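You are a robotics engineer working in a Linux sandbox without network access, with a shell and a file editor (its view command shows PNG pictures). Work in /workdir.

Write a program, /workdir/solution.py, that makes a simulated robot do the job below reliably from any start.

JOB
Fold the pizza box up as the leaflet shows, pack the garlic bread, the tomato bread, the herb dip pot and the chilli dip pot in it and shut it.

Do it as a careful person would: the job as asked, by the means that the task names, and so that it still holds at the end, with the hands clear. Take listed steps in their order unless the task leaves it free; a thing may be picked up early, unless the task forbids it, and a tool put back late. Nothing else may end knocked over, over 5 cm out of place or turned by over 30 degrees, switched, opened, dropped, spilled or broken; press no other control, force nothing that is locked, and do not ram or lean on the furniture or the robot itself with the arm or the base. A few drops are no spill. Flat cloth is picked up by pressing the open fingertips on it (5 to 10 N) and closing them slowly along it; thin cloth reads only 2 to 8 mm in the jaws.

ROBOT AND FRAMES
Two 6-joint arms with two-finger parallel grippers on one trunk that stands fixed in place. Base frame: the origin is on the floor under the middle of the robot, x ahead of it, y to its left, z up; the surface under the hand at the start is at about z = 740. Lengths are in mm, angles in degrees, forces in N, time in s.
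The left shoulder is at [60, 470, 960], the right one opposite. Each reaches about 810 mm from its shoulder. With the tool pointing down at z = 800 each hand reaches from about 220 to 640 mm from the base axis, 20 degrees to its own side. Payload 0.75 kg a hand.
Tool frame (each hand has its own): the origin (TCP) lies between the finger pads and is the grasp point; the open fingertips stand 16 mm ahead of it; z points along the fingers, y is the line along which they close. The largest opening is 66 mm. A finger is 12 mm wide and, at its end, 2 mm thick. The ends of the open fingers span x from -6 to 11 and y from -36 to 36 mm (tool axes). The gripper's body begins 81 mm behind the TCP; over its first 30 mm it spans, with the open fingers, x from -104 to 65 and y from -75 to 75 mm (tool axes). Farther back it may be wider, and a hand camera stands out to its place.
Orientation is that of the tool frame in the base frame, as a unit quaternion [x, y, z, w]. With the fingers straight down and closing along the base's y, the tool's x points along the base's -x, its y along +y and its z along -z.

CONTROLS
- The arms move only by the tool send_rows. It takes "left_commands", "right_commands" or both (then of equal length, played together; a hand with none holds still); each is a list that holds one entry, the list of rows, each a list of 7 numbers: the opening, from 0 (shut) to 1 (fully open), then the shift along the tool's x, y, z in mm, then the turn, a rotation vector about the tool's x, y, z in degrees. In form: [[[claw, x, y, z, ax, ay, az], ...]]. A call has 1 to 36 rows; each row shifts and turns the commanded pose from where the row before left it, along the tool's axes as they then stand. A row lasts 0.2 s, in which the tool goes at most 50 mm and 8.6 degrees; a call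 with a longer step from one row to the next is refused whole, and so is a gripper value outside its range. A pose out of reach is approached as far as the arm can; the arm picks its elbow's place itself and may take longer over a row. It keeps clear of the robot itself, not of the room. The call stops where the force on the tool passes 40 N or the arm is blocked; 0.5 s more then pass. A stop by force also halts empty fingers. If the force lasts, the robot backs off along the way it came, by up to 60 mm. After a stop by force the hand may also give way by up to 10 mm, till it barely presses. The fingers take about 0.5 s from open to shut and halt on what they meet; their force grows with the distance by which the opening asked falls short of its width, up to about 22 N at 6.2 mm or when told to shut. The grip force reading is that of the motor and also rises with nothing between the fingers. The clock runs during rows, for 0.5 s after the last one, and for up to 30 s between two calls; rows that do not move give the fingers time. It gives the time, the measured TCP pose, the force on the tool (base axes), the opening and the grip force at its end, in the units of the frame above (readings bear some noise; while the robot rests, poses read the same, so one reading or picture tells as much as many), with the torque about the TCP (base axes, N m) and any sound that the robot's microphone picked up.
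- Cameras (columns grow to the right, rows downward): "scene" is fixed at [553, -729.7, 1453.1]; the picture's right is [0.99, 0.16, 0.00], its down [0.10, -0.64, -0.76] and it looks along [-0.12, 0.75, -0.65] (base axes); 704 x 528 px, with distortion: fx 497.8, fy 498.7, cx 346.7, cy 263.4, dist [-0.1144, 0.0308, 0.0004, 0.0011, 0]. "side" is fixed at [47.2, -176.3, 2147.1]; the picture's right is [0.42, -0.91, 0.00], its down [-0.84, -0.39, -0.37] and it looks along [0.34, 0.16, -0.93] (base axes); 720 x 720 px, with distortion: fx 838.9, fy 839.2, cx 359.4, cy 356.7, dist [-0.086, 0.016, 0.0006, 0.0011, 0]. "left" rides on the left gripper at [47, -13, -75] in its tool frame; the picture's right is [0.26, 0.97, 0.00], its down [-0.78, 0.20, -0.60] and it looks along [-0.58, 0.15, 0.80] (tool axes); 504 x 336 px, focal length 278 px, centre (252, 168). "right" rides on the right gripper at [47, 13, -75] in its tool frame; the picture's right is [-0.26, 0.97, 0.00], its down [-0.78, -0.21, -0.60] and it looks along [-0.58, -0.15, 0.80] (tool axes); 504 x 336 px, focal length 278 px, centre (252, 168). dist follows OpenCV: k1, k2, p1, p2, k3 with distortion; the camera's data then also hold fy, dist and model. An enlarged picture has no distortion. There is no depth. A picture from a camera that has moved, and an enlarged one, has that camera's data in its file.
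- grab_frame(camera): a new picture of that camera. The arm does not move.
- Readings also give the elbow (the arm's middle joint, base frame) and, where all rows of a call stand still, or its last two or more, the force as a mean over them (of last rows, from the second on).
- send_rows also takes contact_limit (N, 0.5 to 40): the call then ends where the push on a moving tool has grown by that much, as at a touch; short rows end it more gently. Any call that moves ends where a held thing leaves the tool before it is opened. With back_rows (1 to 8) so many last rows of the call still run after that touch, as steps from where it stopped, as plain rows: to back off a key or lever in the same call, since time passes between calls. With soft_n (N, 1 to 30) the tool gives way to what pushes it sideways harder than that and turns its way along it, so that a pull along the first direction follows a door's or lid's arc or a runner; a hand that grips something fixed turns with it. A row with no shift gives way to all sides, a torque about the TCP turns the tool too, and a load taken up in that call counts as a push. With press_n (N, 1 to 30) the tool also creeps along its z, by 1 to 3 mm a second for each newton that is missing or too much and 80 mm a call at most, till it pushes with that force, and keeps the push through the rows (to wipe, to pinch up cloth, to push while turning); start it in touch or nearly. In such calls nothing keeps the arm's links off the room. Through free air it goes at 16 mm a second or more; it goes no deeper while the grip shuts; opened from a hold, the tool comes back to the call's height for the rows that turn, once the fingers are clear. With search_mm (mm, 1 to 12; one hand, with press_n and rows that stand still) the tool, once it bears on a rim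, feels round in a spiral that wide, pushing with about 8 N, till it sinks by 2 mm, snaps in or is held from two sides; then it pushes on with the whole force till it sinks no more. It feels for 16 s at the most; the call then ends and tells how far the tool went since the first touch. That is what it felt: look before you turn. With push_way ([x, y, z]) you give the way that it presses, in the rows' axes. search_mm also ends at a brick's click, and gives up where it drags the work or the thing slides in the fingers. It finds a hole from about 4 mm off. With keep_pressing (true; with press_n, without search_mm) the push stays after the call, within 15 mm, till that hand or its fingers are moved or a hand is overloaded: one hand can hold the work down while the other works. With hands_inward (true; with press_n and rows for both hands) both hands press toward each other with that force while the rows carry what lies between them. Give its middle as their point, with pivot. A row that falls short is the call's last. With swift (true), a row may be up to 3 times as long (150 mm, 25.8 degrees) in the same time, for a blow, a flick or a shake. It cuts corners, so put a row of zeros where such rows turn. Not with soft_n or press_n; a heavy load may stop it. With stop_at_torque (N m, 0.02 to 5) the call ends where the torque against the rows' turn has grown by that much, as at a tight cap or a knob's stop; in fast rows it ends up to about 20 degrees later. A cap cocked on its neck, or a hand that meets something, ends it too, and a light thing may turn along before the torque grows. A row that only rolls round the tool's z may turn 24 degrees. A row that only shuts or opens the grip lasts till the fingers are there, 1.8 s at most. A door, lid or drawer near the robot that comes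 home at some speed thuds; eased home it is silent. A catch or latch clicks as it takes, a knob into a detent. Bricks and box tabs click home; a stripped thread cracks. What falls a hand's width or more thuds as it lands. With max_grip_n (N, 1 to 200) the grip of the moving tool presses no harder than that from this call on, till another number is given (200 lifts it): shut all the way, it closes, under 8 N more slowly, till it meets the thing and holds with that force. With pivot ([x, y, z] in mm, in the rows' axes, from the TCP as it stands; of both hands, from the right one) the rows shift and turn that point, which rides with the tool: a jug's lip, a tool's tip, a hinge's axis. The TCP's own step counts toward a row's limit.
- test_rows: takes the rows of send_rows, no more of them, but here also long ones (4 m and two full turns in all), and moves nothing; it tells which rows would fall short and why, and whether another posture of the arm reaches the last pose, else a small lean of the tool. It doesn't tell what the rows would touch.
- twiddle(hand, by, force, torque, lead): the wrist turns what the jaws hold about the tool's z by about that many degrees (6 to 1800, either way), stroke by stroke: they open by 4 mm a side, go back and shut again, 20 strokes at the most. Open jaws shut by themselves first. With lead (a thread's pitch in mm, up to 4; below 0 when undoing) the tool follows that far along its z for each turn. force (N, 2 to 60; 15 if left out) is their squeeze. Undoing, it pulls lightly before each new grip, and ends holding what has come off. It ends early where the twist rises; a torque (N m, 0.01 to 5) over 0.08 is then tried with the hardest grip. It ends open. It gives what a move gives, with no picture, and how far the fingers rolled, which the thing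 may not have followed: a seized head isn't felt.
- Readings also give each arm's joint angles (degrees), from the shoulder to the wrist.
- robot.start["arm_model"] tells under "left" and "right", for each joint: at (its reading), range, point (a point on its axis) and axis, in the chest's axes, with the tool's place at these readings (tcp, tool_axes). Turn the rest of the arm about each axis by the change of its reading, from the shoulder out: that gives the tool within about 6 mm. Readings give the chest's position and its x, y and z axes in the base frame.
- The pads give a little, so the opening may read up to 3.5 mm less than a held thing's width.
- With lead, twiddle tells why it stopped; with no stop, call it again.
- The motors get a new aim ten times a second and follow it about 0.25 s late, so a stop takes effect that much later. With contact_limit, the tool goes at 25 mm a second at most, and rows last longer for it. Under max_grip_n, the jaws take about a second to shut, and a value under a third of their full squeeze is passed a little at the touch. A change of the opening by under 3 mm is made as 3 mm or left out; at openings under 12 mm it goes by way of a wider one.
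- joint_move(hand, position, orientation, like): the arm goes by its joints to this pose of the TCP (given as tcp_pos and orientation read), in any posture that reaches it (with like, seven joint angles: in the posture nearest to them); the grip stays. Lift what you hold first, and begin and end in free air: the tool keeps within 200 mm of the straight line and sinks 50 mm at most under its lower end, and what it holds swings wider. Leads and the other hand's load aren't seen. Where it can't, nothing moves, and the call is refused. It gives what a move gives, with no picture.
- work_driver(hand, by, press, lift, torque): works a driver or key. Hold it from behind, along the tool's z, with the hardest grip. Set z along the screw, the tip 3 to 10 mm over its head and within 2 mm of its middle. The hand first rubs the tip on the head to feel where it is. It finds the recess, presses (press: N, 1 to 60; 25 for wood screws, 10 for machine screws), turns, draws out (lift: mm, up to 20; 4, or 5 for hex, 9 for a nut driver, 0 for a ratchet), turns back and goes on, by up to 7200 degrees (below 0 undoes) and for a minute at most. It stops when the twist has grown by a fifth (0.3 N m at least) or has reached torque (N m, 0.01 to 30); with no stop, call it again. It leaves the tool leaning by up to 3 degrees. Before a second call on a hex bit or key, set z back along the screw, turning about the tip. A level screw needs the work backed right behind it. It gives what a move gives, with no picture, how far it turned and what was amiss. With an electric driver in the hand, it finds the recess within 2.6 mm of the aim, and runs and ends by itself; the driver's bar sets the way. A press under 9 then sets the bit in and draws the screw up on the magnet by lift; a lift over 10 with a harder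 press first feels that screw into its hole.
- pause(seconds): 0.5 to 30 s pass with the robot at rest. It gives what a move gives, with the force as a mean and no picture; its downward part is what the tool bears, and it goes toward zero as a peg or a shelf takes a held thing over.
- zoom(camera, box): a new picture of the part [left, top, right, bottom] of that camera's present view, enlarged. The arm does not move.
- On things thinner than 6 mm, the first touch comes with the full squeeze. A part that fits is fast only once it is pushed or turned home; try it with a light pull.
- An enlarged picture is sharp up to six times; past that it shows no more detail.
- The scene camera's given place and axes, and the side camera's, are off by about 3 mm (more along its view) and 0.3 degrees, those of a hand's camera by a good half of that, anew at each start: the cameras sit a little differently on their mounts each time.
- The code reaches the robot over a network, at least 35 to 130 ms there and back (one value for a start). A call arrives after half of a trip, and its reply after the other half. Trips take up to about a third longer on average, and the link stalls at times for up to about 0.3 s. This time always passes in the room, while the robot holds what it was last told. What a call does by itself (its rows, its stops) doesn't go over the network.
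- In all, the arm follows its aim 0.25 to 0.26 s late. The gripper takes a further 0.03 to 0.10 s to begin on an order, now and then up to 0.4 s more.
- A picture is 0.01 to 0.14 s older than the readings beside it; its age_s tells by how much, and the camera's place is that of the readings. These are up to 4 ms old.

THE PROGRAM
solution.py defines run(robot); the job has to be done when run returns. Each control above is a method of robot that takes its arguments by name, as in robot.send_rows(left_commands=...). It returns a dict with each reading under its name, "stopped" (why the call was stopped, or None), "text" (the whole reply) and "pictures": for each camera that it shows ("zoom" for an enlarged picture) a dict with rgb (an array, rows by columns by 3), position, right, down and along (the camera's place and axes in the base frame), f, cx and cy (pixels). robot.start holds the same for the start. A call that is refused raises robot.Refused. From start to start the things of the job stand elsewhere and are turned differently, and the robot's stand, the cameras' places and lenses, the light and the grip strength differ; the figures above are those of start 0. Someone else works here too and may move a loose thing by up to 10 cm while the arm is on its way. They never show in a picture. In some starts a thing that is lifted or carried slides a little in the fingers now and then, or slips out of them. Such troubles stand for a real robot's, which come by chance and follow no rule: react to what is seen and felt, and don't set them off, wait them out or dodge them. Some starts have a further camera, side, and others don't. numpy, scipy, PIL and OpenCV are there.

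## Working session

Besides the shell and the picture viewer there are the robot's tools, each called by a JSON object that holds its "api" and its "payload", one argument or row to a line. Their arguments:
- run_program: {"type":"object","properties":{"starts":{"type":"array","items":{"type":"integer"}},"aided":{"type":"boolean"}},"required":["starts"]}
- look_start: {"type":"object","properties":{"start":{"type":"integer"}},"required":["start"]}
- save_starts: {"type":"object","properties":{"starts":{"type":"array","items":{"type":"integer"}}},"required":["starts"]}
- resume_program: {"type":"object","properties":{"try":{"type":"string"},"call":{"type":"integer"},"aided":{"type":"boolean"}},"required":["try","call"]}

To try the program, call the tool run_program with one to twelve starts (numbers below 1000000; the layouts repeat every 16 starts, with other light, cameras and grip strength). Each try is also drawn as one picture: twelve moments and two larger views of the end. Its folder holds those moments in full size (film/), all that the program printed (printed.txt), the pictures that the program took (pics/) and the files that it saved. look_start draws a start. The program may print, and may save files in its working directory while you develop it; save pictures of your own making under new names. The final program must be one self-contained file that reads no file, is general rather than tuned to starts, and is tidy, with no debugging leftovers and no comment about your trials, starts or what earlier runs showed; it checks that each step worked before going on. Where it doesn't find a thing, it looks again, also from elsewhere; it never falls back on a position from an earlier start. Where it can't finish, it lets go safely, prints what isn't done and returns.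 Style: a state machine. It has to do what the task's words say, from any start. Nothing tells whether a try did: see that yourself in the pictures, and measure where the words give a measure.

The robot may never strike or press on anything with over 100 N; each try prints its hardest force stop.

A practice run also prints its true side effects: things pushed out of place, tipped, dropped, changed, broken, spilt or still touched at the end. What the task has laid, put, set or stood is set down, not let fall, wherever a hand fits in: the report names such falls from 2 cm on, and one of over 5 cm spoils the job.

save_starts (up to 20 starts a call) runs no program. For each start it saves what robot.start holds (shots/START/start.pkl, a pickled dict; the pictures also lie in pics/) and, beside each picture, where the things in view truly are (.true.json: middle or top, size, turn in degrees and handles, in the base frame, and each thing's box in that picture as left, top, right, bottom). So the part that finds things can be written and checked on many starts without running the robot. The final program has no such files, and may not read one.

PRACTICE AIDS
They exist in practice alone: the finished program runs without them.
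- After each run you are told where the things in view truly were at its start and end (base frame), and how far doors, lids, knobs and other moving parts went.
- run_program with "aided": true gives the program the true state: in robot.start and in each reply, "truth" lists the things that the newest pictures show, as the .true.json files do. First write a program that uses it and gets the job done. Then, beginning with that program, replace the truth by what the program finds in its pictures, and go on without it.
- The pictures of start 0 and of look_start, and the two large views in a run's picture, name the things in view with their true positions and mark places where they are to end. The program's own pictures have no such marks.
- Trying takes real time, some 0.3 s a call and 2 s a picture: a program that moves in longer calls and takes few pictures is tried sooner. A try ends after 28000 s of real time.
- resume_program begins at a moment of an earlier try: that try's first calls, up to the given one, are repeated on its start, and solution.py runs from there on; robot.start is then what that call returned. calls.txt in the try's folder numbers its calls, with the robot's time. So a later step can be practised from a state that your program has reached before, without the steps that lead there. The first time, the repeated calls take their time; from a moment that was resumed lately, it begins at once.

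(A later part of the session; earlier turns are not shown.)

```bash
cd /workdir && ls && cat build.sh && wc -l src/*.py && cp -r src backup/src_142 && cat src/m_job.py
```

```text
__pycache__
backup
build.sh
dev
exp
old
pics
runs
shots
solution.py
src
start0
t1.py
t2.py
t3.py
t4.py
t5.py
t6.py
t7.py
t8.py
t9.py
#!/bin/bash
# build.sh dev "DEV.update(...)" : dev build;  build.sh : final build
cd /workdir
if [ -n "$1" ]; then (cat src/*.py dev/dev.py; echo "$2") > solution.py; else cat src/*.py | grep -v 'DEBUG' > solution.py; fi
python3 -m py_compile solution.py
   164 src/a_geom.py
   115 src/b_cam.py
   309 src/c_box.py
   157 src/d_room.py
   286 src/e_arm.py
   359 src/f_work.py
   438 src/g_fold.py
   396 src/m_job.py
  2224 total
# ------------------------------------------------------------------- the job

# The hand's turn about the vertical, its pitch and roll, and the camera's distance from the blank.
CALIBRATION_VIEWS = [(-135, 30, 0, 330), (-95, 15, 25, 290), (-60, 25, -15, 340), (-10, 0, 0, 280),
                     (0, 25, 20, 330), (50, 15, -25, 280), (95, 25, 10, 340), (135, 35, -10, 300)]
# The turn of the hand's heading, the camera's distance, how far from a thing's last place it seeks, and the least match.
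SEEKING_VIEWS = [(0, 300, 130, 0.7), (60, 380, 130, 0.6), (-60, 380, 130, 0.5), (0, 480, 260, 0.45)]
WALLS = ("near wall", "far wall")
EARS = ("near front ear", "far front ear", "near back ear", "far back ear")
# The states in their order, each with what it achieves and how often it may be entered.
STATES = {"survey": ("finding the blank", 4), "find_things": ("finding the breads and pots", 3),
          "raise_walls": ("raising the side walls", 40), "fold_ears": ("folding the ears in", 10),
          "raise_front": ("raising the front wall", 16), "lock_front": ("locking the inner wall", 9),
          "raise_lid": ("raising back wall and lid", 12), "fold_wings": ("folding wings and flap", 44),
          "lift_lid_off": ("lifting the lid off the table", 6), "pack": ("packing", 14),
          "swing_lid": ("bringing the lid over", 6), "shut": ("shutting the lid", 12), "check": ("the last check", 4)}


class Job(Folder):
    """The states. Each makes one move, sees how it went and returns the next state."""

    def __init__(self, robot):
        super().__init__(robot)
        self.views = []
        self.packed = {}
        self.carrying = None

    def calibration_shots(self, arm):
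        shots, obstacles = [], (None, self.other_balls(arm))
        for spin, pitch, roll, distance in CALIBRATION_VIEWS:
            R = turn(Z, (spin - 42) * arm.side) @ axes(X) @ turn(Y, pitch) @ turn(X, roll * arm.side)
            sight = R @ unit(vec(-0.45, 0.15 * arm.side, 0.8))
            p = self.box.P(0, 70 if arm is self.left else -170, 0) - distance * sight + R @ vec(-47, 0, 91)
            p = vec(min(p[0], 520), p[1], max(p[2], TABLE + 110))
            for _ in range(20):
                q = arm.solve(p, R)
                if q is not None and q[2] > 0.6 and self.clearance(arm, q, OPEN, obstacles) > 15:
                    self.swing(arm, At(p, R, OPEN))
                    shots.append(arm.shot())
                    break
                p = p + 20 * unit(vec(330, 200 * arm.side, TABLE + 220) - p)
        self.park(arm)
        return shots

    def another_side(self, search):
        """A turn for the views of a search, so that each new attempt looks from elsewhere."""
        self.tries[search] += 1
        return turn(Z, (-35, 0, 35)[self.tries[search] % 3])

    def survey(self):
        """Finds the blank, and learns from pictures of it where the hands truly are."""
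        for arm in self.rig.arms:
            arm.resync()
        self.rig.play({arm: arm.sweep(arm.aim, self.home_joints(arm), OPEN) for arm in self.rig.arms})
        views, aside = [self.scene_view()], self.another_side("blank")
        for arm in self.rig.arms:
            self.face(arm, vec(430, 60 + 60 * arm.side, TABLE), aside @ (-arm.side * Y), 420)
            views.append(arm.view())
            views[-1].doubt = vec(20, 20, 10)
            self.park(arm)
        self.box = search_blank(views)
        seen = track(views[:1], self.box, 15, {})
        if seen.count > 100:
            self.box = seen.box
        DEBUG_SURVEY(self, seen)
        self.views = []
        for arm in self.rig.arms:
            shots = self.calibration_shots(arm)
            if arm.calibrate(shots, self.box) < 5:
                raise Trouble(f"the pictures of the {arm.name} hand do not agree on the blank")
            self.views += [arm.in_room(*shot) for shot in shots]
        x = fit_camera(views[0], self.box, self.box.origin, (10, 6, 4, 3), (6, 0.5))[0]
        self.scene = self.scene.moved(x, self.box.origin)
        self.views.append(views[0].moved(x, self.box.origin))
        before = self.box
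        self.inspect(self.left, 15)
        if np.abs(self.box.points() - before.points()).max() > 5:
            raise Trouble("the blank has been moved")
        return "find_things"

    def find_things(self):
        """Looks over both ends of the table for the breads, the pots and what stands in the way."""
        aside = self.another_side("things")
        for arm, y in ((self.left, 420), (self.right, -270)):
            for x, spin in ((400, 70), (520, 0), (560, -50)):
                self.face(arm, vec(x, y, TABLE), aside @ turn(Z, spin * arm.side) @ X, 380)
                self.views.append(arm.view())
            self.park(arm)
        found = search_things(self.views, self.box)
        self.room.things = {thing.name: thing for thing in found if thing.score > 0.5}
        for view in self.views:
            self.room.carve(view, self.box)
        self.room.build()
        DEBUG_ROOM(self, found)
        if len(self.room.things) < len(THINGS):
            raise Trouble("not all breads and pots are to be seen")
        self.views = []
        return "raise_walls"

    def has_ears_in(self):
        return self.box[EARS[-1]] > 45

    def low_wall(self):
        """A side wall that is not upright enough. The more often it has been worked, the less is asked of it."""
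        eared = self.has_ears_in()
        return next((name for name in WALLS if self.box[name] < 86 - 2.5 * self.tries[name, eared]), None)

    def raise_walls(self):
        """Leaflet, step 2. The walls give way as the ears are folded, and are then set upright again."""
        name, eared = self.low_wall(), self.has_ears_in()
        if name is None:
            return "raise_front" if eared else "fold_ears"
        if self.box[name] < 15:
            self.pry(self.left, name, "floor between the walls")
        elif self.box[name] < 42:
            self.bend(self.left, name, 15 if self.box[name] < 30 else 30, 2, 55)
        elif eared:
            self.tries[name, eared] += 1
            self.bend(self.left, name, 12, 4, 88)
        else:
            self.press_over(self.left, name, 152, "floor between the walls")
            self.unsure.update({ear: (-14, 10) for ear in EARS if PANELS[ear][0] == name})
            self.tries[name, eared] += 1
        self.inspect(self.left, 25)
        return "raise_walls"

    def fold_ears(self):
        """Leaflet, step 3."""
        name = next((name for name in EARS if self.box[name] < 62), None)
        if name is None:
            return "raise_walls"
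        try:
            self.arrange([self.ear_move(self.left, name)[0]], 72, "lid's end")
            arm, hold = self.left, "lid's end"
        except NoRoom:
            arm, hold = self.right, "front"
        self.turn_ear(arm, name, hold)
        self.inspect(arm, 10, (0, -20, 10))
        return "fold_ears"

    def raise_front(self):
        """Leaflet, step 4."""
        if self.box["front wall"] > 32:
            return "lock_front"
        if self.box.slope("inner wall") < 11:
            self.pry(self.left, "inner wall", "floor from behind")
            self.unsure.update({"inner wall": (7, 7), "wall top": (9, 6)})
            self.inspect(self.left)
        else:
            self.lift_front()
            self.inspect(self.left)
            # From the front its three creases are hard to tell apart, so the next look measures them again.
            self.unsure.update({"front wall": (self.box["front wall"], 6), "wall top": (14, 4), "inner wall": (6, 4)})
        return "raise_front"

    def is_locked(self):
        """Only its tabs keep the front wall upright with the inner wall turned down."""
        return self.box["front wall"] > 75 and (self.rig.clicks > 0 or self.box.slope("inner wall") > 245)

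    def lock_front(self):
        """Leaflet, step 5."""
        if not self.is_locked():
            if min(self.box[name] for name in WALLS) < 80 and self.low_wall():
                return "raise_walls"
            self.roll_front()
            self.press_tabs_home()
            self.inspect(self.left)
            return "lock_front"
        self.box, self.locked = self.box.folded(LOCKED_WALL), True
        self.seat_inner_wall()
        return "raise_lid"

    def raise_lid(self):
        """Leaflet, step 6."""
        if self.box["flap"] < 15:
            self.pry(self.right, "flap", "lid" if self.box.slope("lid") > 4 else "floor from the front")
            if self.holding == "lid":
                self.release()
            self.inspect(self.right)
            return "raise_lid"
        self.lift_lid()
        self.inspect(self.right, 15)
        return "fold_wings"

    def fold_wings(self):
        """Leaflet, step 7."""
        name = next((name for name, least in LID_EDGES.items() if self.box[name] < least), None)
        if name is None:
            return "lift_lid_off"
        if self.box[name] < 15:
            self.pry(self.right, name, "lid")
        elif name == "flap":
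            self.bend(self.right, name, 36, 8, 73, "lid", 22)
        elif self.box[name] < 45:
            self.bend(self.right, name, 30, 0, 58, "lid", 22)
        else:
            self.press_over(self.right, name, 160 if self.box[name] < 75 else 168, "lid")
        self.inspect(self.right)
        return "fold_wings"

    def lift_lid_off(self):
        """Leaves the lid standing off the table, ready to be shut."""
        self.release()
        self.park(self.left)
        self.inspect(self.right, 15)
        if self.box.slope("lid") > 10:
            return "pack"
        self.prop_lid("floor between the things" if self.packed else "floor from the front")
        return "lift_lid_off"

    def packing_move(self, arm, name):
        """Taking a thing from where it was last seen and setting it in its place."""
        thing, (size, slot) = self.room.things[name], THINGS[name]
        # In the box, fingers that lean farther would bear on the front wall or bend an ear back.
        most = 34 if thing.is_bread else 26

        def way(posture, box):
            yaw, cant, lean, s = posture
            now, put_lean = self.room.things[name], np.clip(lean, -most, most)
            along = turn(Z, yaw + (now.yaw if now.is_bread else 0)) @ X
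            pick, put = (At(p + 5 * Z + corner_lift(R) + 8 * R[:, 2] * [1, 1, 0], R, gap) for p, R, gap in (
                (now.p + (self.floor_under(now, box) + 20 * abs(sin(cant))) * Z, turn(along, cant) @ axes(along, lean * along), OPEN),
                (box.P(*slot, CARD + 0.5 + 0.4 * size[0] * abs(sin(lean - put_lean))), box.B @ axes(s * Y, put_lean * s * Y), 60)))
            watch = pick._replace(p=pick.p + 40 * Z - 40 * pick.R[:, 2] - 35 * along)
            berth = -8 if self.floor_under(now, box) else 4 if now.is_bread else 14
            return [put._replace(berth=-8), put._replace(p=put.p + 70 * Z), pick._replace(berth=berth), watch._replace(berth=berth)]

        grips = product((0, 180), (0, 5, -5, 10, -10)) if thing.is_bread else product(range(0, 360, 30), [0])
        return Move(arm, [(0.5 * abs(lean) + 1.4 * abs(cant), (yaw, cant, lean, s)) for yaw, cant in grips
                          for lean in (0, 10, -10, 18, -18, 26, -26, 34, -34, 42, -42) for s in (1, -1)], way, 0, name)

    @staticmethod
    def floor_under(thing, box):
        return CARD if np.abs((thing.p - box.origin) @ box.B).max() < 90 else 0

    def find_thing(self, views, name, reach, least=0.45):
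        """Looks for a thing near where it was. Returns how far from there it is seen: infinite if it is not."""
        others = [thing for thing in {**self.room.things, **self.packed}.values() if thing.name != name]
        before = self.room.things[name]
        seen = search_thing(views, self.box, name, before.p, reach, others)
        DEBUG_THING(self, seen)
        if seen.score < least or self.room.is_solid(seen.p + 10 * Z):
            return np.inf
        self.room.things[name] = seen._replace(yaw=before.yaw + (seen.yaw - before.yaw + 90) % 180 - 90)
        return np.linalg.norm(seen.p - before.p)

    def seek(self, arm, name):
        """Looks for a thing from one side after another, till the pictures together show it clearly."""
        place, views = self.room.things[name].p, []
        for spin, distance, reach, least in SEEKING_VIEWS:
            self.face(arm, place, turn(Z, spin) @ unit((place - arm.shoulder) * [1, 1, 0]), distance)
            views.append(arm.view())
            if self.find_thing(views, name, reach, least) < np.inf:
                return
        raise Trouble(f"the {name} is nowhere to be seen")

    def close_in(self, arm, name, way):
        """Brings the fingers right over a thing, looking till two looks agree. Tells whether they did."""
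        self.swing(arm, way()[3])
        if self.find_thing([arm.view()], name, 30) > 20:
            return False
        for _ in range(3):
            pick = way()[2]
            arm.move(pick._replace(p=pick.p + 27 * Z))
            arm.settle()
            shift = self.find_thing([arm.view()], name, 24, 0.25)
            if not 4 < shift < 15:
                return shift <= 4
        return False

    def pack(self):
        """Sets the next thing in the box."""
        name = next((name for name in THINGS if name not in self.packed), None)
        if name is None:
            return "swing_lid"
        thing = self.room.things[name]
        arm = self.left if thing.is_bread else self.right
        self.release()
        self.park(self.other(arm))
        self.seek(arm, name)
        move = self.packing_move(arm, name)
        self.arrange([move], 95)
        self.park(self.other(arm))
        posture = self.posture_for(move)
        if not self.close_in(arm, name, lambda: move.way(posture, self.box)):
            return "pack"
        pick = move.way(posture, self.box)[2]
        arm.move(pick._replace(p=pick.p + 20 * Z), pick, step=6)
        arm.grip(0, 3, max_grip_n=4 if thing.is_bread else 12)
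        width = arm.width()
        DEBUG_W(arm, True)
        if not 34 < width < 58:
            raise Trouble(f"the fingers have missed the {name}")
        # The hand may have nudged the box on its way down.
        with suppress(Trouble):
            self.inspect(self.other(arm), 25)
        self.park(self.other(arm))
        put, over_put, _, _ = move.way(posture, self.box)
        self.carrying = arm, self.room.things.pop(name), pick
        arm.move(At(pick.p + 30 * Z), step=10, max_grip_n=5.5 if thing.is_bread else 14)
        self.swing(arm, over_put._replace(gap=None), 75)
        arm.move(At(put.p + 15 * Z), step=12)
        arm.settle()
        arm.move(At(put.p), step=4)
        self.carrying = None
        self.room.things[name] = Thing(name, *self.box.P(*THINGS[name][1], 0)[:2], self.box.yaw + 90, 1)
        DEBUG_W(arm, True)
        arm.grip(width + 10, 3)
        arm.move(At(over_put.p), max_grip_n=200)
        self.face(arm, self.box.P(*THINGS[name][1], 20), -arm.side * self.box.V, 260)
        self.look(arm, 10)
        if self.find_thing([arm.view()], name, 30) < 20 and self.leaves_room_for_flap(self.room.things[name]):
            self.packed[name] = self.room.things.pop(name)
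        return "pack"

    def leaves_room_for_flap(self, thing):
        return ((thing.ring(0) - self.box.origin) @ self.box.V).max() < 83

    def put_back(self):
        """Sets a thing that is still in the fingers down where it was taken from."""
        (arm, thing, pick), self.carrying = self.carrying, None
        if arm.width() < 30:
            self.room.things[thing.name] = thing._replace(x=arm.pose()[0][0], y=arm.pose()[0][1])
            return
        with suppress(Trouble, self.rig.robot.Refused):
            self.swing(arm, pick._replace(p=pick.p + 30 * Z, gap=None), 75)
            arm.move(At(pick.p), step=5)
        self.room.things[thing.name] = thing

    def swing_lid(self):
        """Leaflet, step 8, till the lid stands ajar."""
        if self.box.slope("lid") >= 135:
            self.back_up_lid()
        elif min(self.box["near wing"], self.box["far wing"]) < (86 if self.tries["lid"] else 75):
            return "fold_wings"
        else:
            self.tries["lid"] += 1
            self.bring_lid_over()
        return "shut"

    def is_shut(self):
        """The lid springs open unless wings and flap are inside."""
        return self.box.slope("lid") > 171

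    def shut(self):
        """The rest of step 8."""
        if self.is_parked(self.right):
            return "check" if self.is_shut() else "swing_lid"
        self.press_lid_shut()
        self.park(self.right)
        self.inspect(self.left, 20)
        return "shut"

    def check(self):
        """Sees from the other side that the lid stays shut with the hands clear."""
        self.park(self.left)
        self.rig.wait(5)
        self.unsure.update({"back wall": (self.box["back wall"], 5), "lid": (self.box["lid"], 12)})
        self.inspect(self.right, 15, (0, 0, 40))
        self.park(self.right)
        return "done" if self.is_shut() else "swing_lid"

    def recover(self):
        """Lets go, draws the hands clear and sees how the box now stands."""
        if self.carrying:
            self.put_back()
        self.back_off()
        if self.room.edge is not None:
            self.find_box_again()

    def give_up(self, state):
        for step in (self.back_off, lambda: self.park(self.left), lambda: self.park(self.right)):
            with suppress(Trouble, self.rig.robot.Refused):
                step()
        names = list(STATES)
        print("Not done:", ", ".join(STATES[name][0] for name in names[names.index(state):]))


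def run(robot):
    job, state, entered = Job(robot), "survey", Counter()
    state = DEBUG_START(job)
    while state != "done":
        entered[state] += 1
        if entered[state] > STATES[state][1]:
            return job.give_up(state)
        DEBUG_STATE(job, state)
        try:
            state = getattr(job, state)()
        except (Trouble, robot.Refused, ValueError) as trouble:
            print(f"While {STATES[state][0]}: {trouble}")
            DEBUG_TROUBLE(job)
            try:
                job.recover()
            except (Trouble, robot.Refused, ValueError) as trouble:
                print(f"While drawing back: {trouble}")
    print("The box is folded, packed and shut.")
```

```bash
cd /workdir && cat src/c_box.py && sed -n 1,140p src/f_work.py && cat dev/lockfix2.py dev/vis.py
```

```text
# ------------------------------------------------------------------- the box

def both_halves(half):
    return half + [(-u, v) for u, v in reversed(half)]


def pair(name, parent, out, outline):
    """A panel on the far side of the box and its twin on the near side."""
    return {f"{side} {name}": (parent.format(side), vec(s * out[0], out[1], 0), [(s * u, v) for u, v in outline])
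            for side, s in SIDES.items()}


SIDES = {"near": -1, "far": 1}
CARD = 3.0
# Each panel's parent, its way out from the crease, and its outline, which begins on that crease.
# Base and back wall both have their angle taken from the table, as the base can tip about their crease.
# In the flat blank, u runs across it to the far side and v along it from the lid to the front wall.
PANELS = {
    "base": ("", Y, both_halves([(91.5, -96.5), (91.5, 96.6)])),
    **pair("wall", "base", X, [(91.5, -92.9), (139.5, -92.9), (139.5, 93.4), (91.5, 93.4)]),
    **pair("front ear", "{} wall", Y, [(95, 93.4), (95, 154.5), (127.5, 154.5), (137.5, 134), (137.5, 93.4)]),
    **pair("back ear", "{} wall", -Y, [(95, -92.9), (95, -147), (127, -147), (137.3, -128), (137.5, -92.9)]),
    "front wall": ("base", Y, both_halves([(92.7, 96.6), (92.7, 144.6)])),
    "wall top": ("front wall", Y, both_halves([(88.5, 144.6), (88.5, 151.5)])),
    "inner wall": ("wall top", Y, both_halves([(88.3, 151.5), (85.3, 198.7), (69, 198.7), (65, 201.7),
                                               (35.5, 201.7), (32, 198.7)])),
    "back wall": ("", -Y, both_halves([(91.4, -96.5), (91.4, -144.5)])),
    "lid": ("back wall", -Y, both_halves([(87.2, -144.5), (87.2, -327.5)])),
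    **pair("wing", "lid", X, [(87.2, -150), (94, -151), (100, -154.5), (110, -164.5), (118.7, -177),
                              (127, -193.5), (127, -303.5), (87.2, -320)]),
    "flap": ("lid", -Y, both_halves([(82, -327.5), (70, -365.8)])),
}
NAMES = list(PANELS)
OUTLINES = [np.array([(u, v, CARD / 2) for u, v in outline]) for _, _, outline in PANELS.values()]
LEAST_ANGLE = vec(*(-48 if name.endswith(" ear") else -20 if name in ("lid", "flap") else 0 for name in NAMES))
# The angles at which the tabs keep the double front wall.
LOCKED_WALL = {"front wall": 89, "wall top": 80, "inner wall": 99}
MAP_CORNER = vec(-150, -380)


def study_panels():
    """Points along all outlines (panel, place, way along, way out), a map of the flat blank,
    and for each panel the creases that move it."""
    edges, flat = [], np.full((1200, 600), 255, np.uint8)
    moved_by = np.zeros((len(NAMES), len(NAMES)))
    for k, (outline, (parent, _, _)) in enumerate(zip(OUTLINES, PANELS.values())):
        cv2.fillPoly(flat, [np.round((outline[:, :2] - MAP_CORNER) * 2).astype(np.int32)], k)
        sense = np.sign(np.cross(outline, np.roll(outline, -1, 0))[:, 2].sum())
        for a, b in zip(outline, np.roll(outline, -1, 0)):
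            length = np.linalg.norm(b - a)
            for t in (np.arange(length // 6) + 0.5) / max(length // 6, 1):
                edges.append((k, a + t * (b - a), unit(b - a), sense * cross(unit(b - a), Z)))
        if parent:
            moved_by[k] = moved_by[NAMES.index(parent)]
        moved_by[k, k] = 1
    return (*map(np.array, zip(*edges)), flat, moved_by)


EDGE_PANEL, EDGE_PLACE, EDGE_ALONG, EDGE_OUT, FLAT_MAP, MOVED_BY = study_panels()
Edges = namedtuple("Edges", "index P q n outer")


class Box:
    """The box on the table: x and y of its base, its turn, and the angle of each crease."""

    def __init__(self, state):
        self.state = np.array(state, float)
        self.origin, self.yaw = vec(*self.state[:2], TABLE), self.state[2]
        self.B = rz(math.radians(self.yaw))
        self.U, self.V = self.B[:, 0], self.B[:, 1]
        self._frames = None

    @staticmethod
    def flat(x, y, yaw):
        return Box(np.r_[x, y, yaw, np.zeros(len(NAMES))])

    def __getitem__(self, name):
        return self.state[3 + NAMES.index(name)]

    def slope(self, name):
        """The sum of the creases' angles from the table to a panel."""
        return MOVED_BY[NAMES.index(name)] @ self.state[3:]

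    def folded(self, angles):
        state = self.state.copy()
        for name, angle in angles.items():
            state[3 + NAMES.index(name)] = angle
        return Box(state)

    def at(self, x, y, yaw):
        return Box(np.r_[x, y, yaw, self.state[3:]])

    def place(self, stations):
        """Takes stations from the box's frame (u, v, height) into the room."""
        return [s._replace(p=None if s.p is None else self.origin + self.B @ s.p,
                           R=None if s.R is None else self.B @ s.R,
                           push=None if s.push is None else self.B @ s.push) for s in stations]

    def P(self, u, v, z):
        return self.origin + self.B @ vec(u, v, z)

    def frames(self):
        """Each panel's turn and shift from the flat blank into the room."""
        if self._frames is None:
            frames = {"": (self.B, self.origin)}
            for (name, (parent, out, _)), outline, angle in zip(PANELS.items(), OUTLINES, self.state[3:]):
                R, t = frames[parent]
                folded = R @ turn(cross(out, Z), angle)
                frames[name] = folded, t + (R - folded) @ outline[0]
            self._frames = [np.array([frames[name][i] for name in NAMES]) for i in (0, 1)]
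        return self._frames

    def polygons(self):
        return [outline @ R.T + t for outline, R, t in zip(OUTLINES, *self.frames())]

    def points(self):
        Rs, ts = self.frames()
        return np.einsum("nij,nj->ni", Rs[EDGE_PANEL], EDGE_PLACE) + ts[EDGE_PANEL]

    def surface(self):
        """The points of the outlines, and some across the lid."""
        P = self.points()
        lid = P[EDGE_PANEL == NAMES.index("lid")][::4]
        return np.concatenate([P[::2]] + [lid.mean(0) + k * (lid - lid.mean(0)) for k in (0.25, 0.62)])

    def first_hit(self, eye, P):
        """Which panel each ray from the eye through P meets first (-1: none), and how far beyond P."""
        Rs, ts = self.frames()
        start, way = np.einsum("kij,ki->kj", Rs, eye - ts), (P - eye) @ Rs
        t = (CARD / 2 - start[:, 2:]) / (way[..., 2] + 1e-9)
        cell = np.clip((start[:, None, :2] + t[..., None] * way[..., :2] - MAP_CORNER) * 2 + 0.5, 0, [599, 1199])
        cell = cell.astype(int)
        t[(FLAT_MAP[cell[..., 1], cell[..., 0]] != np.arange(len(NAMES))[:, None]) | (t <= 0)] = np.inf
        nearest = t.min(0)
        return np.where(nearest < np.inf, t.argmin(0), -1), (nearest - 1) * np.linalg.norm(P - eye, axis=1)

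    def edges(self, view):
        """The edge points that a view should show: outer ones with no card behind them, and inner ones."""
        (Rs, ts), P = self.frames(), self.points()
        q = view.project(P)
        index = np.flatnonzero(np.all((q > 3) & (q < view.size - 3), 1) & (view.depth(P) > 30))
        P, R = P[index], Rs[EDGE_PANEL[index]]
        along, out = (np.einsum("nij,nj->ni", R, way[index]) for way in (EDGE_ALONG, EDGE_OUT))
        across = np.cross(P - view.p, along)
        sideways = np.linalg.norm(across, axis=1)
        across *= (np.sign((across * out).sum(1)) / (sideways + 1e-9))[:, None]
        behind, beyond = self.first_hit(view.p, P + across * (2 + view.depth(P) / view.f[0] * 1.5)[:, None])
        normal = Rs[behind][:, :, 2]
        slanted = np.abs((normal * R[:, :, 2]).sum(1)) < 0.8
        apart = np.abs(((P - ts[behind]) * normal).sum(1) - CARD / 2) > 4
        seen = (self.first_hit(view.p, P + 0.5 * out)[1] > -4) & (sideways > 0.25 * view.depth(P))
        seen &= (behind < 0) | (apart & (beyond > 0)) | (slanted & (beyond > -6))
        outer = behind < 0
        P = P + across * (outer * CARD / 2 * np.abs((across * R[:, :, 2]).sum(1)))[:, None]
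        return Edges(index[seen], P[seen], *view.normals(P[seen], along[seen], across[seen]), outer[seen])

    def gradients(self, index, P, g):
        """How g . P changes with each number of the state, for points of the outlines."""
        Rs, ts = self.frames()
        creases = np.array([R @ outline[0] + t for outline, R, t in zip(OUTLINES, Rs, ts)])
        ways = np.array([R @ cross(PANELS[name][1], Z) for name, R in zip(NAMES, Rs)])
        swing = (np.cross(P, g) @ ways.T - g @ np.cross(ways, creases).T) * MOVED_BY[EDGE_PANEL[index]]
        return np.c_[g[:, :2], np.radians(np.cross(P - self.origin, g)[:, 2]), np.radians(swing)]


# ------------------------------------------------- finding the box in pictures

Sighting = namedtuple("Sighting", "box spread share count")


def find_edges(view, edges, reach):
    """How far from where it is expected each edge lies in the picture, and which are found."""
    offset, found = steepest(*falls(view.warm, view.hidden, edges.q, edges.n, reach), 22)
    found &= np.nan_to_num(sample(view.card, edges.q + (offset[:, None] + 2.5) * edges.n), nan=1) < 0.5
    s, fall = falls(view.light, view.hidden, edges.q, edges.n, min(reach, 4))
    inner_offset, inner_found = steepest(s, np.abs(fall), 0.08)
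    return np.where(edges.outer, offset, inner_offset), np.where(edges.outer, found, inner_found & (reach < 7))


def cover_score(views, box):
    """How much card, and how little table, the box would cover."""
    polygons = box.polygons()
    return sum(4 * view.evidence[view.mask(polygons, 0.5) > 0].sum() for view in views)


def edge_score(views, box, name):
    """How well the pictures show the edges that tell a panel's angle. The lid's print would pass for inner ones."""
    score, off_crease = 0, np.abs((EDGE_PLACE - OUTLINES[NAMES.index(name)][0]) @ PANELS[name][1]) > 1
    for view in views:
        edges = box.edges(view)
        counted = off_crease[edges.index] & (edges.outer | (name != "lid"))
        fall = np.abs(falls(view.light, view.hidden, edges.q, edges.n, 1.5)[1]).max(1)
        width = np.minimum(view.f[0] / view.depth(edges.P), 1.5) * (sample(view.hidden, edges.q, 0, 1) == 0)
        score += 25 * ((np.clip((fall - 0.04) / 0.1, 0, 1) - 0.4) * width)[counted].sum()
    return score


def climb(score, x, steps, first, last):
    """Pattern search for the highest score, with steps that shrink from `first` to `last` times."""
    best, size = score(x), first
    while size >= last:
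        tried = [x + sign * size * step for step in steps for sign in (1, -1)]
        scores = [score(y) for y in tried]
        if max(scores) > best + 1e-6:
            best, x = max(scores), tried[np.argmax(scores)]
        else:
            size /= 2
    return x


def slide_to_fit(views, box, leeway):
    """Shifts and turns the box, by about `leeway` mm, to where it covers the most card."""
    def score(x):
        away = (x - box.state[:3]) * [1, 1, 3] / leeway
        return cover_score(views, box.at(*x)) - 40 * away @ away

    turns = [np.r_[box.U[:2] * v * 0.006, 0.35] for v in (0, -120, -250)]
    return box.at(*climb(score, box.state[:3], [X, Y, *turns], max(leeway / 2, 3), 1.5))


def swing_to_fit(views, box, name, expected, spread):
    """Sets one crease to the angle that suits the pictures best."""
    tried = np.arange(LEAST_ANGLE[NAMES.index(name)], expected + 2.5 * spread + 1, 3.0)
    boxes = [box.folded({name: angle}) for angle in tried]
    scores = [cover_score(views, b) + edge_score(views, b, name) for b in boxes]
    return boxes[np.argmax(scores - 25 * np.minimum(((tried - expected) / spread)**2, 6))]


def fit_edges(views, box, prior, spread):
    """Fits the whole state, and a small shift of each camera, to the edges in the pictures."""
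    size = len(prior)
    x = np.r_[box.state, np.zeros(3 * len(views))]
    mean = np.r_[prior, x[size:]]
    firmness = 1 / np.concatenate([spread] + [view.doubt for view in views])**2
    for reach in (7, 5, 4, 3, 2.5):
        box, rows, misses, trust, expected, good = Box(x[:size]), [], [], [], 0, 0
        for k, view in enumerate(views):
            mine = slice(size + 3 * k, size + 3 * k + 3)
            view = view.placed(view.p + x[mine], view.R)
            edges = box.edges(view)
            offset, found = find_edges(view, edges, reach)
            g = np.column_stack([((view.project(edges.P + e) - edges.q) * edges.n).sum(1) for e in (X, Y, Z)])
            J = np.zeros((len(g), len(x)))
            J[:, :size], J[:, mine] = box.gradients(edges.index, edges.P, g), -g
            pixels = np.linalg.norm(g, axis=1)
            rows.append(J[found])
            misses.append(offset[found])
            trust.append(1 / (0.6 + (np.where(edges.outer, 1.0, 3.0) * pixels)**2)[found])
            clear = edges.outer & (sum(sample(view.hidden, edges.q + s * edges.n, 0, 1) for s in (-3, 3)) == 0)
            behind = edges.q + 4 * edges.n
            clear &= found | (sample(view.table, behind) > 0.5) | (sample(view.card, behind) > 0.9)
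            expected += clear.sum()
            good += (clear & found & (np.abs(offset) < 1.5 + 0.5 * pixels)).sum()
        J, miss, trust, step = np.concatenate(rows), np.concatenate(misses), np.concatenate(trust), 0 * x
        for _ in range(5):
            w = trust / (1 + (2.5 * (miss - J @ step) / reach)**2)**2
            information = J.T @ (J * w[:, None]) + np.diag(firmness)
            step = np.linalg.solve(information, J.T @ (w * miss) + firmness * (mean - x))
        x = x + step
    x[3:size] = np.maximum(x[3:size], LEAST_ANGLE)
    return Sighting(Box(x[:size]), np.sqrt(np.diag(np.linalg.inv(information)))[:size], good / max(expected, 1), good)


def track(views, box, leeway, changed, locked=False):
    """Finds the box near where it was. `changed` gives creases with their likely angle and its spread."""
    free = [name for name in NAMES if not (locked and name in LOCKED_WALL)]
    changed = {name: guess for name, guess in changed.items() if name in free}
    spread = np.r_[leeway, leeway, leeway / 3, [3.0 if box[name] and name in free else 0.01 for name in NAMES]]
    for name, (_, doubt) in changed.items():
        spread[3 + NAMES.index(name)] = doubt
    guess = box = box.folded({name: angle for name, (angle, _) in changed.items()})
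    if leeway > 3:
        box = slide_to_fit(views, box, leeway)
    for _ in range(min(len(changed), 2)):
        box = box.at(*fit_edges(views, box, np.r_[guess.state[:3], box.state[3:]], spread).box.state[:3])
        for name, (angle, doubt) in changed.items():
            box = swing_to_fit(views, box, name, angle, doubt)
    if changed:
        box = slide_to_fit(views, box, 3)
    seen = fit_edges(views, box, np.r_[guess.state[:3], box.state[3:]], spread)
    return seen._replace(box=Box(np.where(spread < 0.1, guess.state, seen.box.state)))


def search_near(views, box):
    """Tries the box as it is folded at all places and turns not too far from where it was."""
    tried = [box.state[:3] + (x, y, yaw) for x in range(-120, 121, 20) for y in range(-120, 121, 20)
             for yaw in range(-30, 31, 10)]
    return box.at(*max(tried, key=lambda x: cover_score(views, box.at(*x))))


def search_blank(views):
    """Tries the flat blank's shape all over the table."""
    corner, shape, mm = vec(-100, -750), (280, 400), 4.0
    evidence = sum(view.from_above(view.card - view.table, corner, shape, mm, TABLE) for view in views)
    best = (-np.inf, None)
    for yaw in range(-180, 180, 3):
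        inner = np.zeros((201, 201), np.uint8)
        for polygon in Box.flat(0, 0, yaw).polygons():
            cv2.fillPoly(inner, [np.round(polygon[:, 1::-1] / mm + 100).astype(np.int32)], 1)
        rim = cv2.dilate(inner, np.ones((13, 13))) - inner
        border = inner - cv2.erode(inner, np.ones((13, 13)))
        kernel = inner / inner.sum() + border / border.sum() - 1.5 * rim / rim.sum()
        score = cv2.filter2D(evidence, -1, kernel.astype(np.float32), borderType=cv2.BORDER_CONSTANT)
        at = np.unravel_index(np.argmax(score), shape)
        if score[at] > best[0]:
            best = (score[at], Box.flat(*(corner + mm * np.array(at)), yaw))
    return best[1]


# ------------------------------------------------- planning, looking and holding

# A move that one arm may make in several postures. `options` lists (cost, posture), `way(posture, box)`
# gives its stations in the room, and the balls from index `shun` on have to keep clear of the box.
Move = namedtuple("Move", "arm options way shun but", defaults=(FINGERS, None))
Choice = namedtuple("Choice", "score room posture balls")
Hold = namedtuple("Hold", "hand spot gap force options")
NO_CHOICE = Choice(-np.inf, -1, None, None)
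TOUCHING = len(RADII) - 1
# The share of the way by which dragged card stays behind the fingers.
SLIP = 0.12
# The least that the jaws read with both layers of the front wall between them.
DOUBLE_WALL = 7


def across(out, leans=(0, 8, 16, 24, 32)):
    """Postures that close along `out`, with the wrist leaning to either side."""
    return [(0.6 * abs(lean), turn(out, lean) @ axes(s * cross(out, Z)))
            for s in (1, -1) for lean in sorted({*leans, *(-x for x in leans)})]


def from_behind(tilts):
    """Postures that lean over the lid, and toward the near wall by one of the tilts."""
    return [(0.3 * tilt, turn(Y, -tilt) @ axes(-Y, -lean * Y)) for lean in (25, 32, 39) for tilt in tilts]


def on_box(arm, options, way, shun=FINGERS):
    """A move whose stations are given in the box's frame."""
    return Move(arm, options, lambda posture, box: box.place(way(posture)), shun)


def corner_lift(R):
    """How much higher than its lowest corner the middle of a leaning fingertip is."""
    return 5.5 * abs(R[2, 0]) * Z


HOLDS = {
    "lid's end": Hold("right", vec(0, -300, 3), 50, 20, [(0.3 * lean + 6 * (s > 0), axes(s * Y, -lean * Y))
                                                         for s in (1, -1) for lean in (10, 20, 30)]),
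    "front": Hold("left", vec(0, 170, 3), 50, 20, [(0, axes(s * Y, 15 * Y)) for s in (1, -1)]),
    "floor from behind": Hold("right", vec(0, -55, 2), 12, 18, from_behind((0, 10, 20))),
    "floor between the walls": Hold("right", vec(0, -55, 2), 12, 18, from_behind((0, 10))),
    "floor from the front": Hold("left", vec(0, -60, 3.5), 0, 20, [(c, turn(X, -38) @ R) for c, R in across(Y, (0, 8))]),
    "floor between the things": Hold("left", vec(0, -25, 3.5), 0, 24, [(0, turn(X, -20) @ R) for _, R in across(Y, (0, 8))]),
    "lid": Hold("left", vec(0, -155, 0), 10, 18, [(0.3 * abs(lean - 40), axes(-Y, lean * Y)) for lean in (35, 40, 45)]),
}


def as_held(box, hold):
    return box.folded({"back wall": 0, "lid": 0}) if hold == "lid" else box


class Worker:
    """What the robot knows of box and room, and the moves that all steps of the job share."""

    def __init__(self, robot):
        self.rig = Rig(robot)
        self.left, self.right = self.rig.arms
        self.scene = View(robot.start["pictures"]["scene"])
        self.room = Room()
        self.box = None
        self.unsure = {}
        self.tries = Counter()
        self.holding = None
        self.locked = self.just_found = False

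    def other(self, arm):
        return self.right if arm is self.left else self.left

    def go(self, arm, *way, **options):
        arm.move(*self.box.place(way), **options)

    # Planning

    def other_balls(self, arm):
        other = self.other(arm)
        return other.balls(other.aim, other.gap)

    def clearance(self, arm, q, gap, obstacles, shun=0, but=None, berth=0):
        """The least distance of an arm from table, room, box and other arm."""
        balls, (surface, others) = arm.balls(q, gap), obstacles
        least = min(self.room.clearance(balls, RADII, but), (balls[:, 2] - RADII - TABLE)[FINGERS:].min())
        if surface is not None:
            least = min(least, (cdist(balls[shun:], surface).min(1) - RADII[shun:]).min() - berth)
        if others is not None:
            least = min(least, (cdist(balls, others) - RADII - RADII[:, None]).min())
        return least

    def choose(self, move, box, others, least=0):
        """The posture that leaves the most room, in the joints and around the arm, for its cost."""
        best, obstacles = NO_CHOICE, (box and box.surface(), others)
        for cost, posture in sorted(move.options, key=lambda option: option[0]):
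            q, room = None, 22
            for station in move.way(posture, box):
                if room <= max(best.score + cost, least):
                    break
                q = move.arm.solve(station.p, station.R, q, rounds=2)
                if q is None:
                    room = least
                    break
                lead = q if station.push is None else q + give_way(move.arm.shoulder, q, station.push)
                room = min(room, np.degrees(min((lead - LOW).min(), (HIGH - lead).min(), min(q[4], lead[4]) - 0.09, 0.8 * (q[2] - 0.4))))
                gap = OPEN if station.gap is None else station.gap
                room = min(room, self.clearance(move.arm, q, gap, obstacles, move.shun, move.but, station.berth) + 3,
                           move.arm.off_the_trunk(lead, gap))
            if room > max(best.score + cost, least):
                best = Choice(room - cost, room, posture, move.arm.balls(q, gap))
        return best

    def posture_for(self, move):
        """The posture for a move that is due now. If need be, it uses up a little of the margins."""
        for least in (0, -3):
            choice = self.choose(move, self.box, self.other_balls(move.arm), least)
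            if choice is not NO_CHOICE:
                DEBUG(*(["   posture", move.arm.name, round(choice.room), round(choice.room - choice.score)] if choice.room < 12 else []))
                return choice.posture
        raise Trouble(f"the {move.arm.name} arm has no room for its move")

    def swing(self, arm, goal, lowest=85):
        """Goes up, across and down to a station in the room, high enough to clear everything."""
        if not arm.push.any() and arm.is_astray():
            DEBUG("   astray", arm.name, arm.pose()[0] - arm.aimed()[0])
            arm.resync()
        obstacles, best = (self.box and self.box.surface(), self.other_balls(arm)), (np.inf, None, None)
        gap = arm.gap if goal.gap is None else goal.gap
        widths = [gap] if goal.gap is not None else [0, arm.width()]
        for via, height in product(range(3), range(lowest, 300, 45)):
            ends = [self.above(arm, *arm.aimed(), height, arm.aim), self.above(arm, goal.p, goal.R, height, None)]
            if ends[0] is None or ends[1] is None:
                continue
            detours = [], [self.home_joints(arm)], [q - vec(0, 0.35, 0, 0, 0, 0) for _, q in ends]
            stops = [ends[0][1], *detours[via], ends[1][1]]
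            way = stops[:1] + [q for a, b in zip(stops, stops[1:]) for q, _, _ in arm.sweep(a, b, gap, 1.3)]
            rooms = vec(*(min(arm.pose_at(q)[0][2] - TABLE - 25, *(self.clearance(arm, q, w, obstacles) for w in widths))
                          for q in way))
            steps = np.arange(len(way))
            lack = (np.minimum(np.minimum(rooms[0] + 3 * steps, rooms[-1] + 3 * steps[::-1]), 14) - rooms).max()
            if lack < best[0]:
                best = (lack, ends[0][0], stops)
            if lack < 1:
import sys,re; src=open('/workdir/dev/lockfix.py').read(); exec(src[:src.index("V={")])
B={"front wall":89,"wall top":80,"inner wall":99}
for run in sys.argv[1:]:
    log=open(run+'/log.txt').read(); m=re.search(r'== shut @(\d+)',log)
    if not m: continue
    n0=int(m.group(1)); hand={int(a):b for a,b in re.findall(r'look (\d+) (.) ',log)}; out=[]
    for f in sorted(glob.glob(run+'/look_*.pkl')):
        n=int(f[-8:-4])
        if n<=n0: continue
        d=pickle.load(open(f,'rb'))
        if len(d['views'])>1: continue
        v=mkview(d['views'][0], gains(run)[0 if hand[n]=='l' else 1]); T=d['true']
        b=Box(d['before']); s0=track2([v],b,d['leeway'],d['unsure'],()); s=track2([v],b.folded(B),d['leeway'],d['unsure'],B)
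        t=f"/{T['lid']+T['back wall']:.0f}" if 'lid' in T and 'back wall' in T else f"/L{T['lid']:.0f}" if 'lid' in T else ''
        out.append(f"{hand[n]}{d['leeway']}: {s0.box.slope('lid'):.0f}>{s.box.slope('lid'):.0f}{t} dy{s.box.state[1]-s0.box.state[1]:.0f} {s.share:.2f}")
    print(run[5:], ' | '.join(out), flush=True)
import pickle,numpy as np,cv2,time,glob
for _f in ('a_geom','b_cam','c_box'): exec(open(f'/workdir/src/{_f}.py').read())
np.set_printoptions(precision=1,suppress=True,linewidth=200)
def gains(run): return [colour_gain(cv2.imread(f'{run}/pics/000_{c}.png')[..., ::-1]) for c in ('left', 'right', 'scene')]
def mkview(d, gain=None):
    v=View(dict(rgb=d['rgb'],position=d['p'],right=d['R'][:,0],down=d['R'][:,1],along=d['R'][:,2],f=d['f'][0],fy=d['f'][1],cx=d['c'][0],cy=d['c'][1],**({'dist':d['dist']} if d.get('dist') is not None else {})), d['gain'] if 'gain' in d else gain if gain is not None else colour_gain(d['rgb']))
    if 'doubt' in d: v.doubt=d['doubt']
    return v
def draw(v,box):
    im=v.rgb.copy(); e=box.edges(v); off,fd=find_edges(v,e,2.5)
    im[v.hidden>0]=im[v.hidden>0]//2+np.array([40,0,40],np.uint8)
    for q,o,f in zip(e.q,e.outer,fd): cv2.circle(im,tuple(((q-0.5)*4).round().astype(int).tolist()),4,((0,255,0) if o else (0,255,255)) if f else (255,0,0),-1,shift=2)
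    return im
def mosaic(ims,cols,w=504,path='/tmp/a.png'):
    ims=[cv2.resize(i,(w,int(w*2/3)),interpolation=cv2.INTER_AREA) for i in ims]
    while len(ims)%cols: ims.append(ims[0]*0)
    cv2.imwrite(path,np.vstack([np.hstack(ims[i:i+cols]) for i in range(0,len(ims),cols)])[...,::-1])
```

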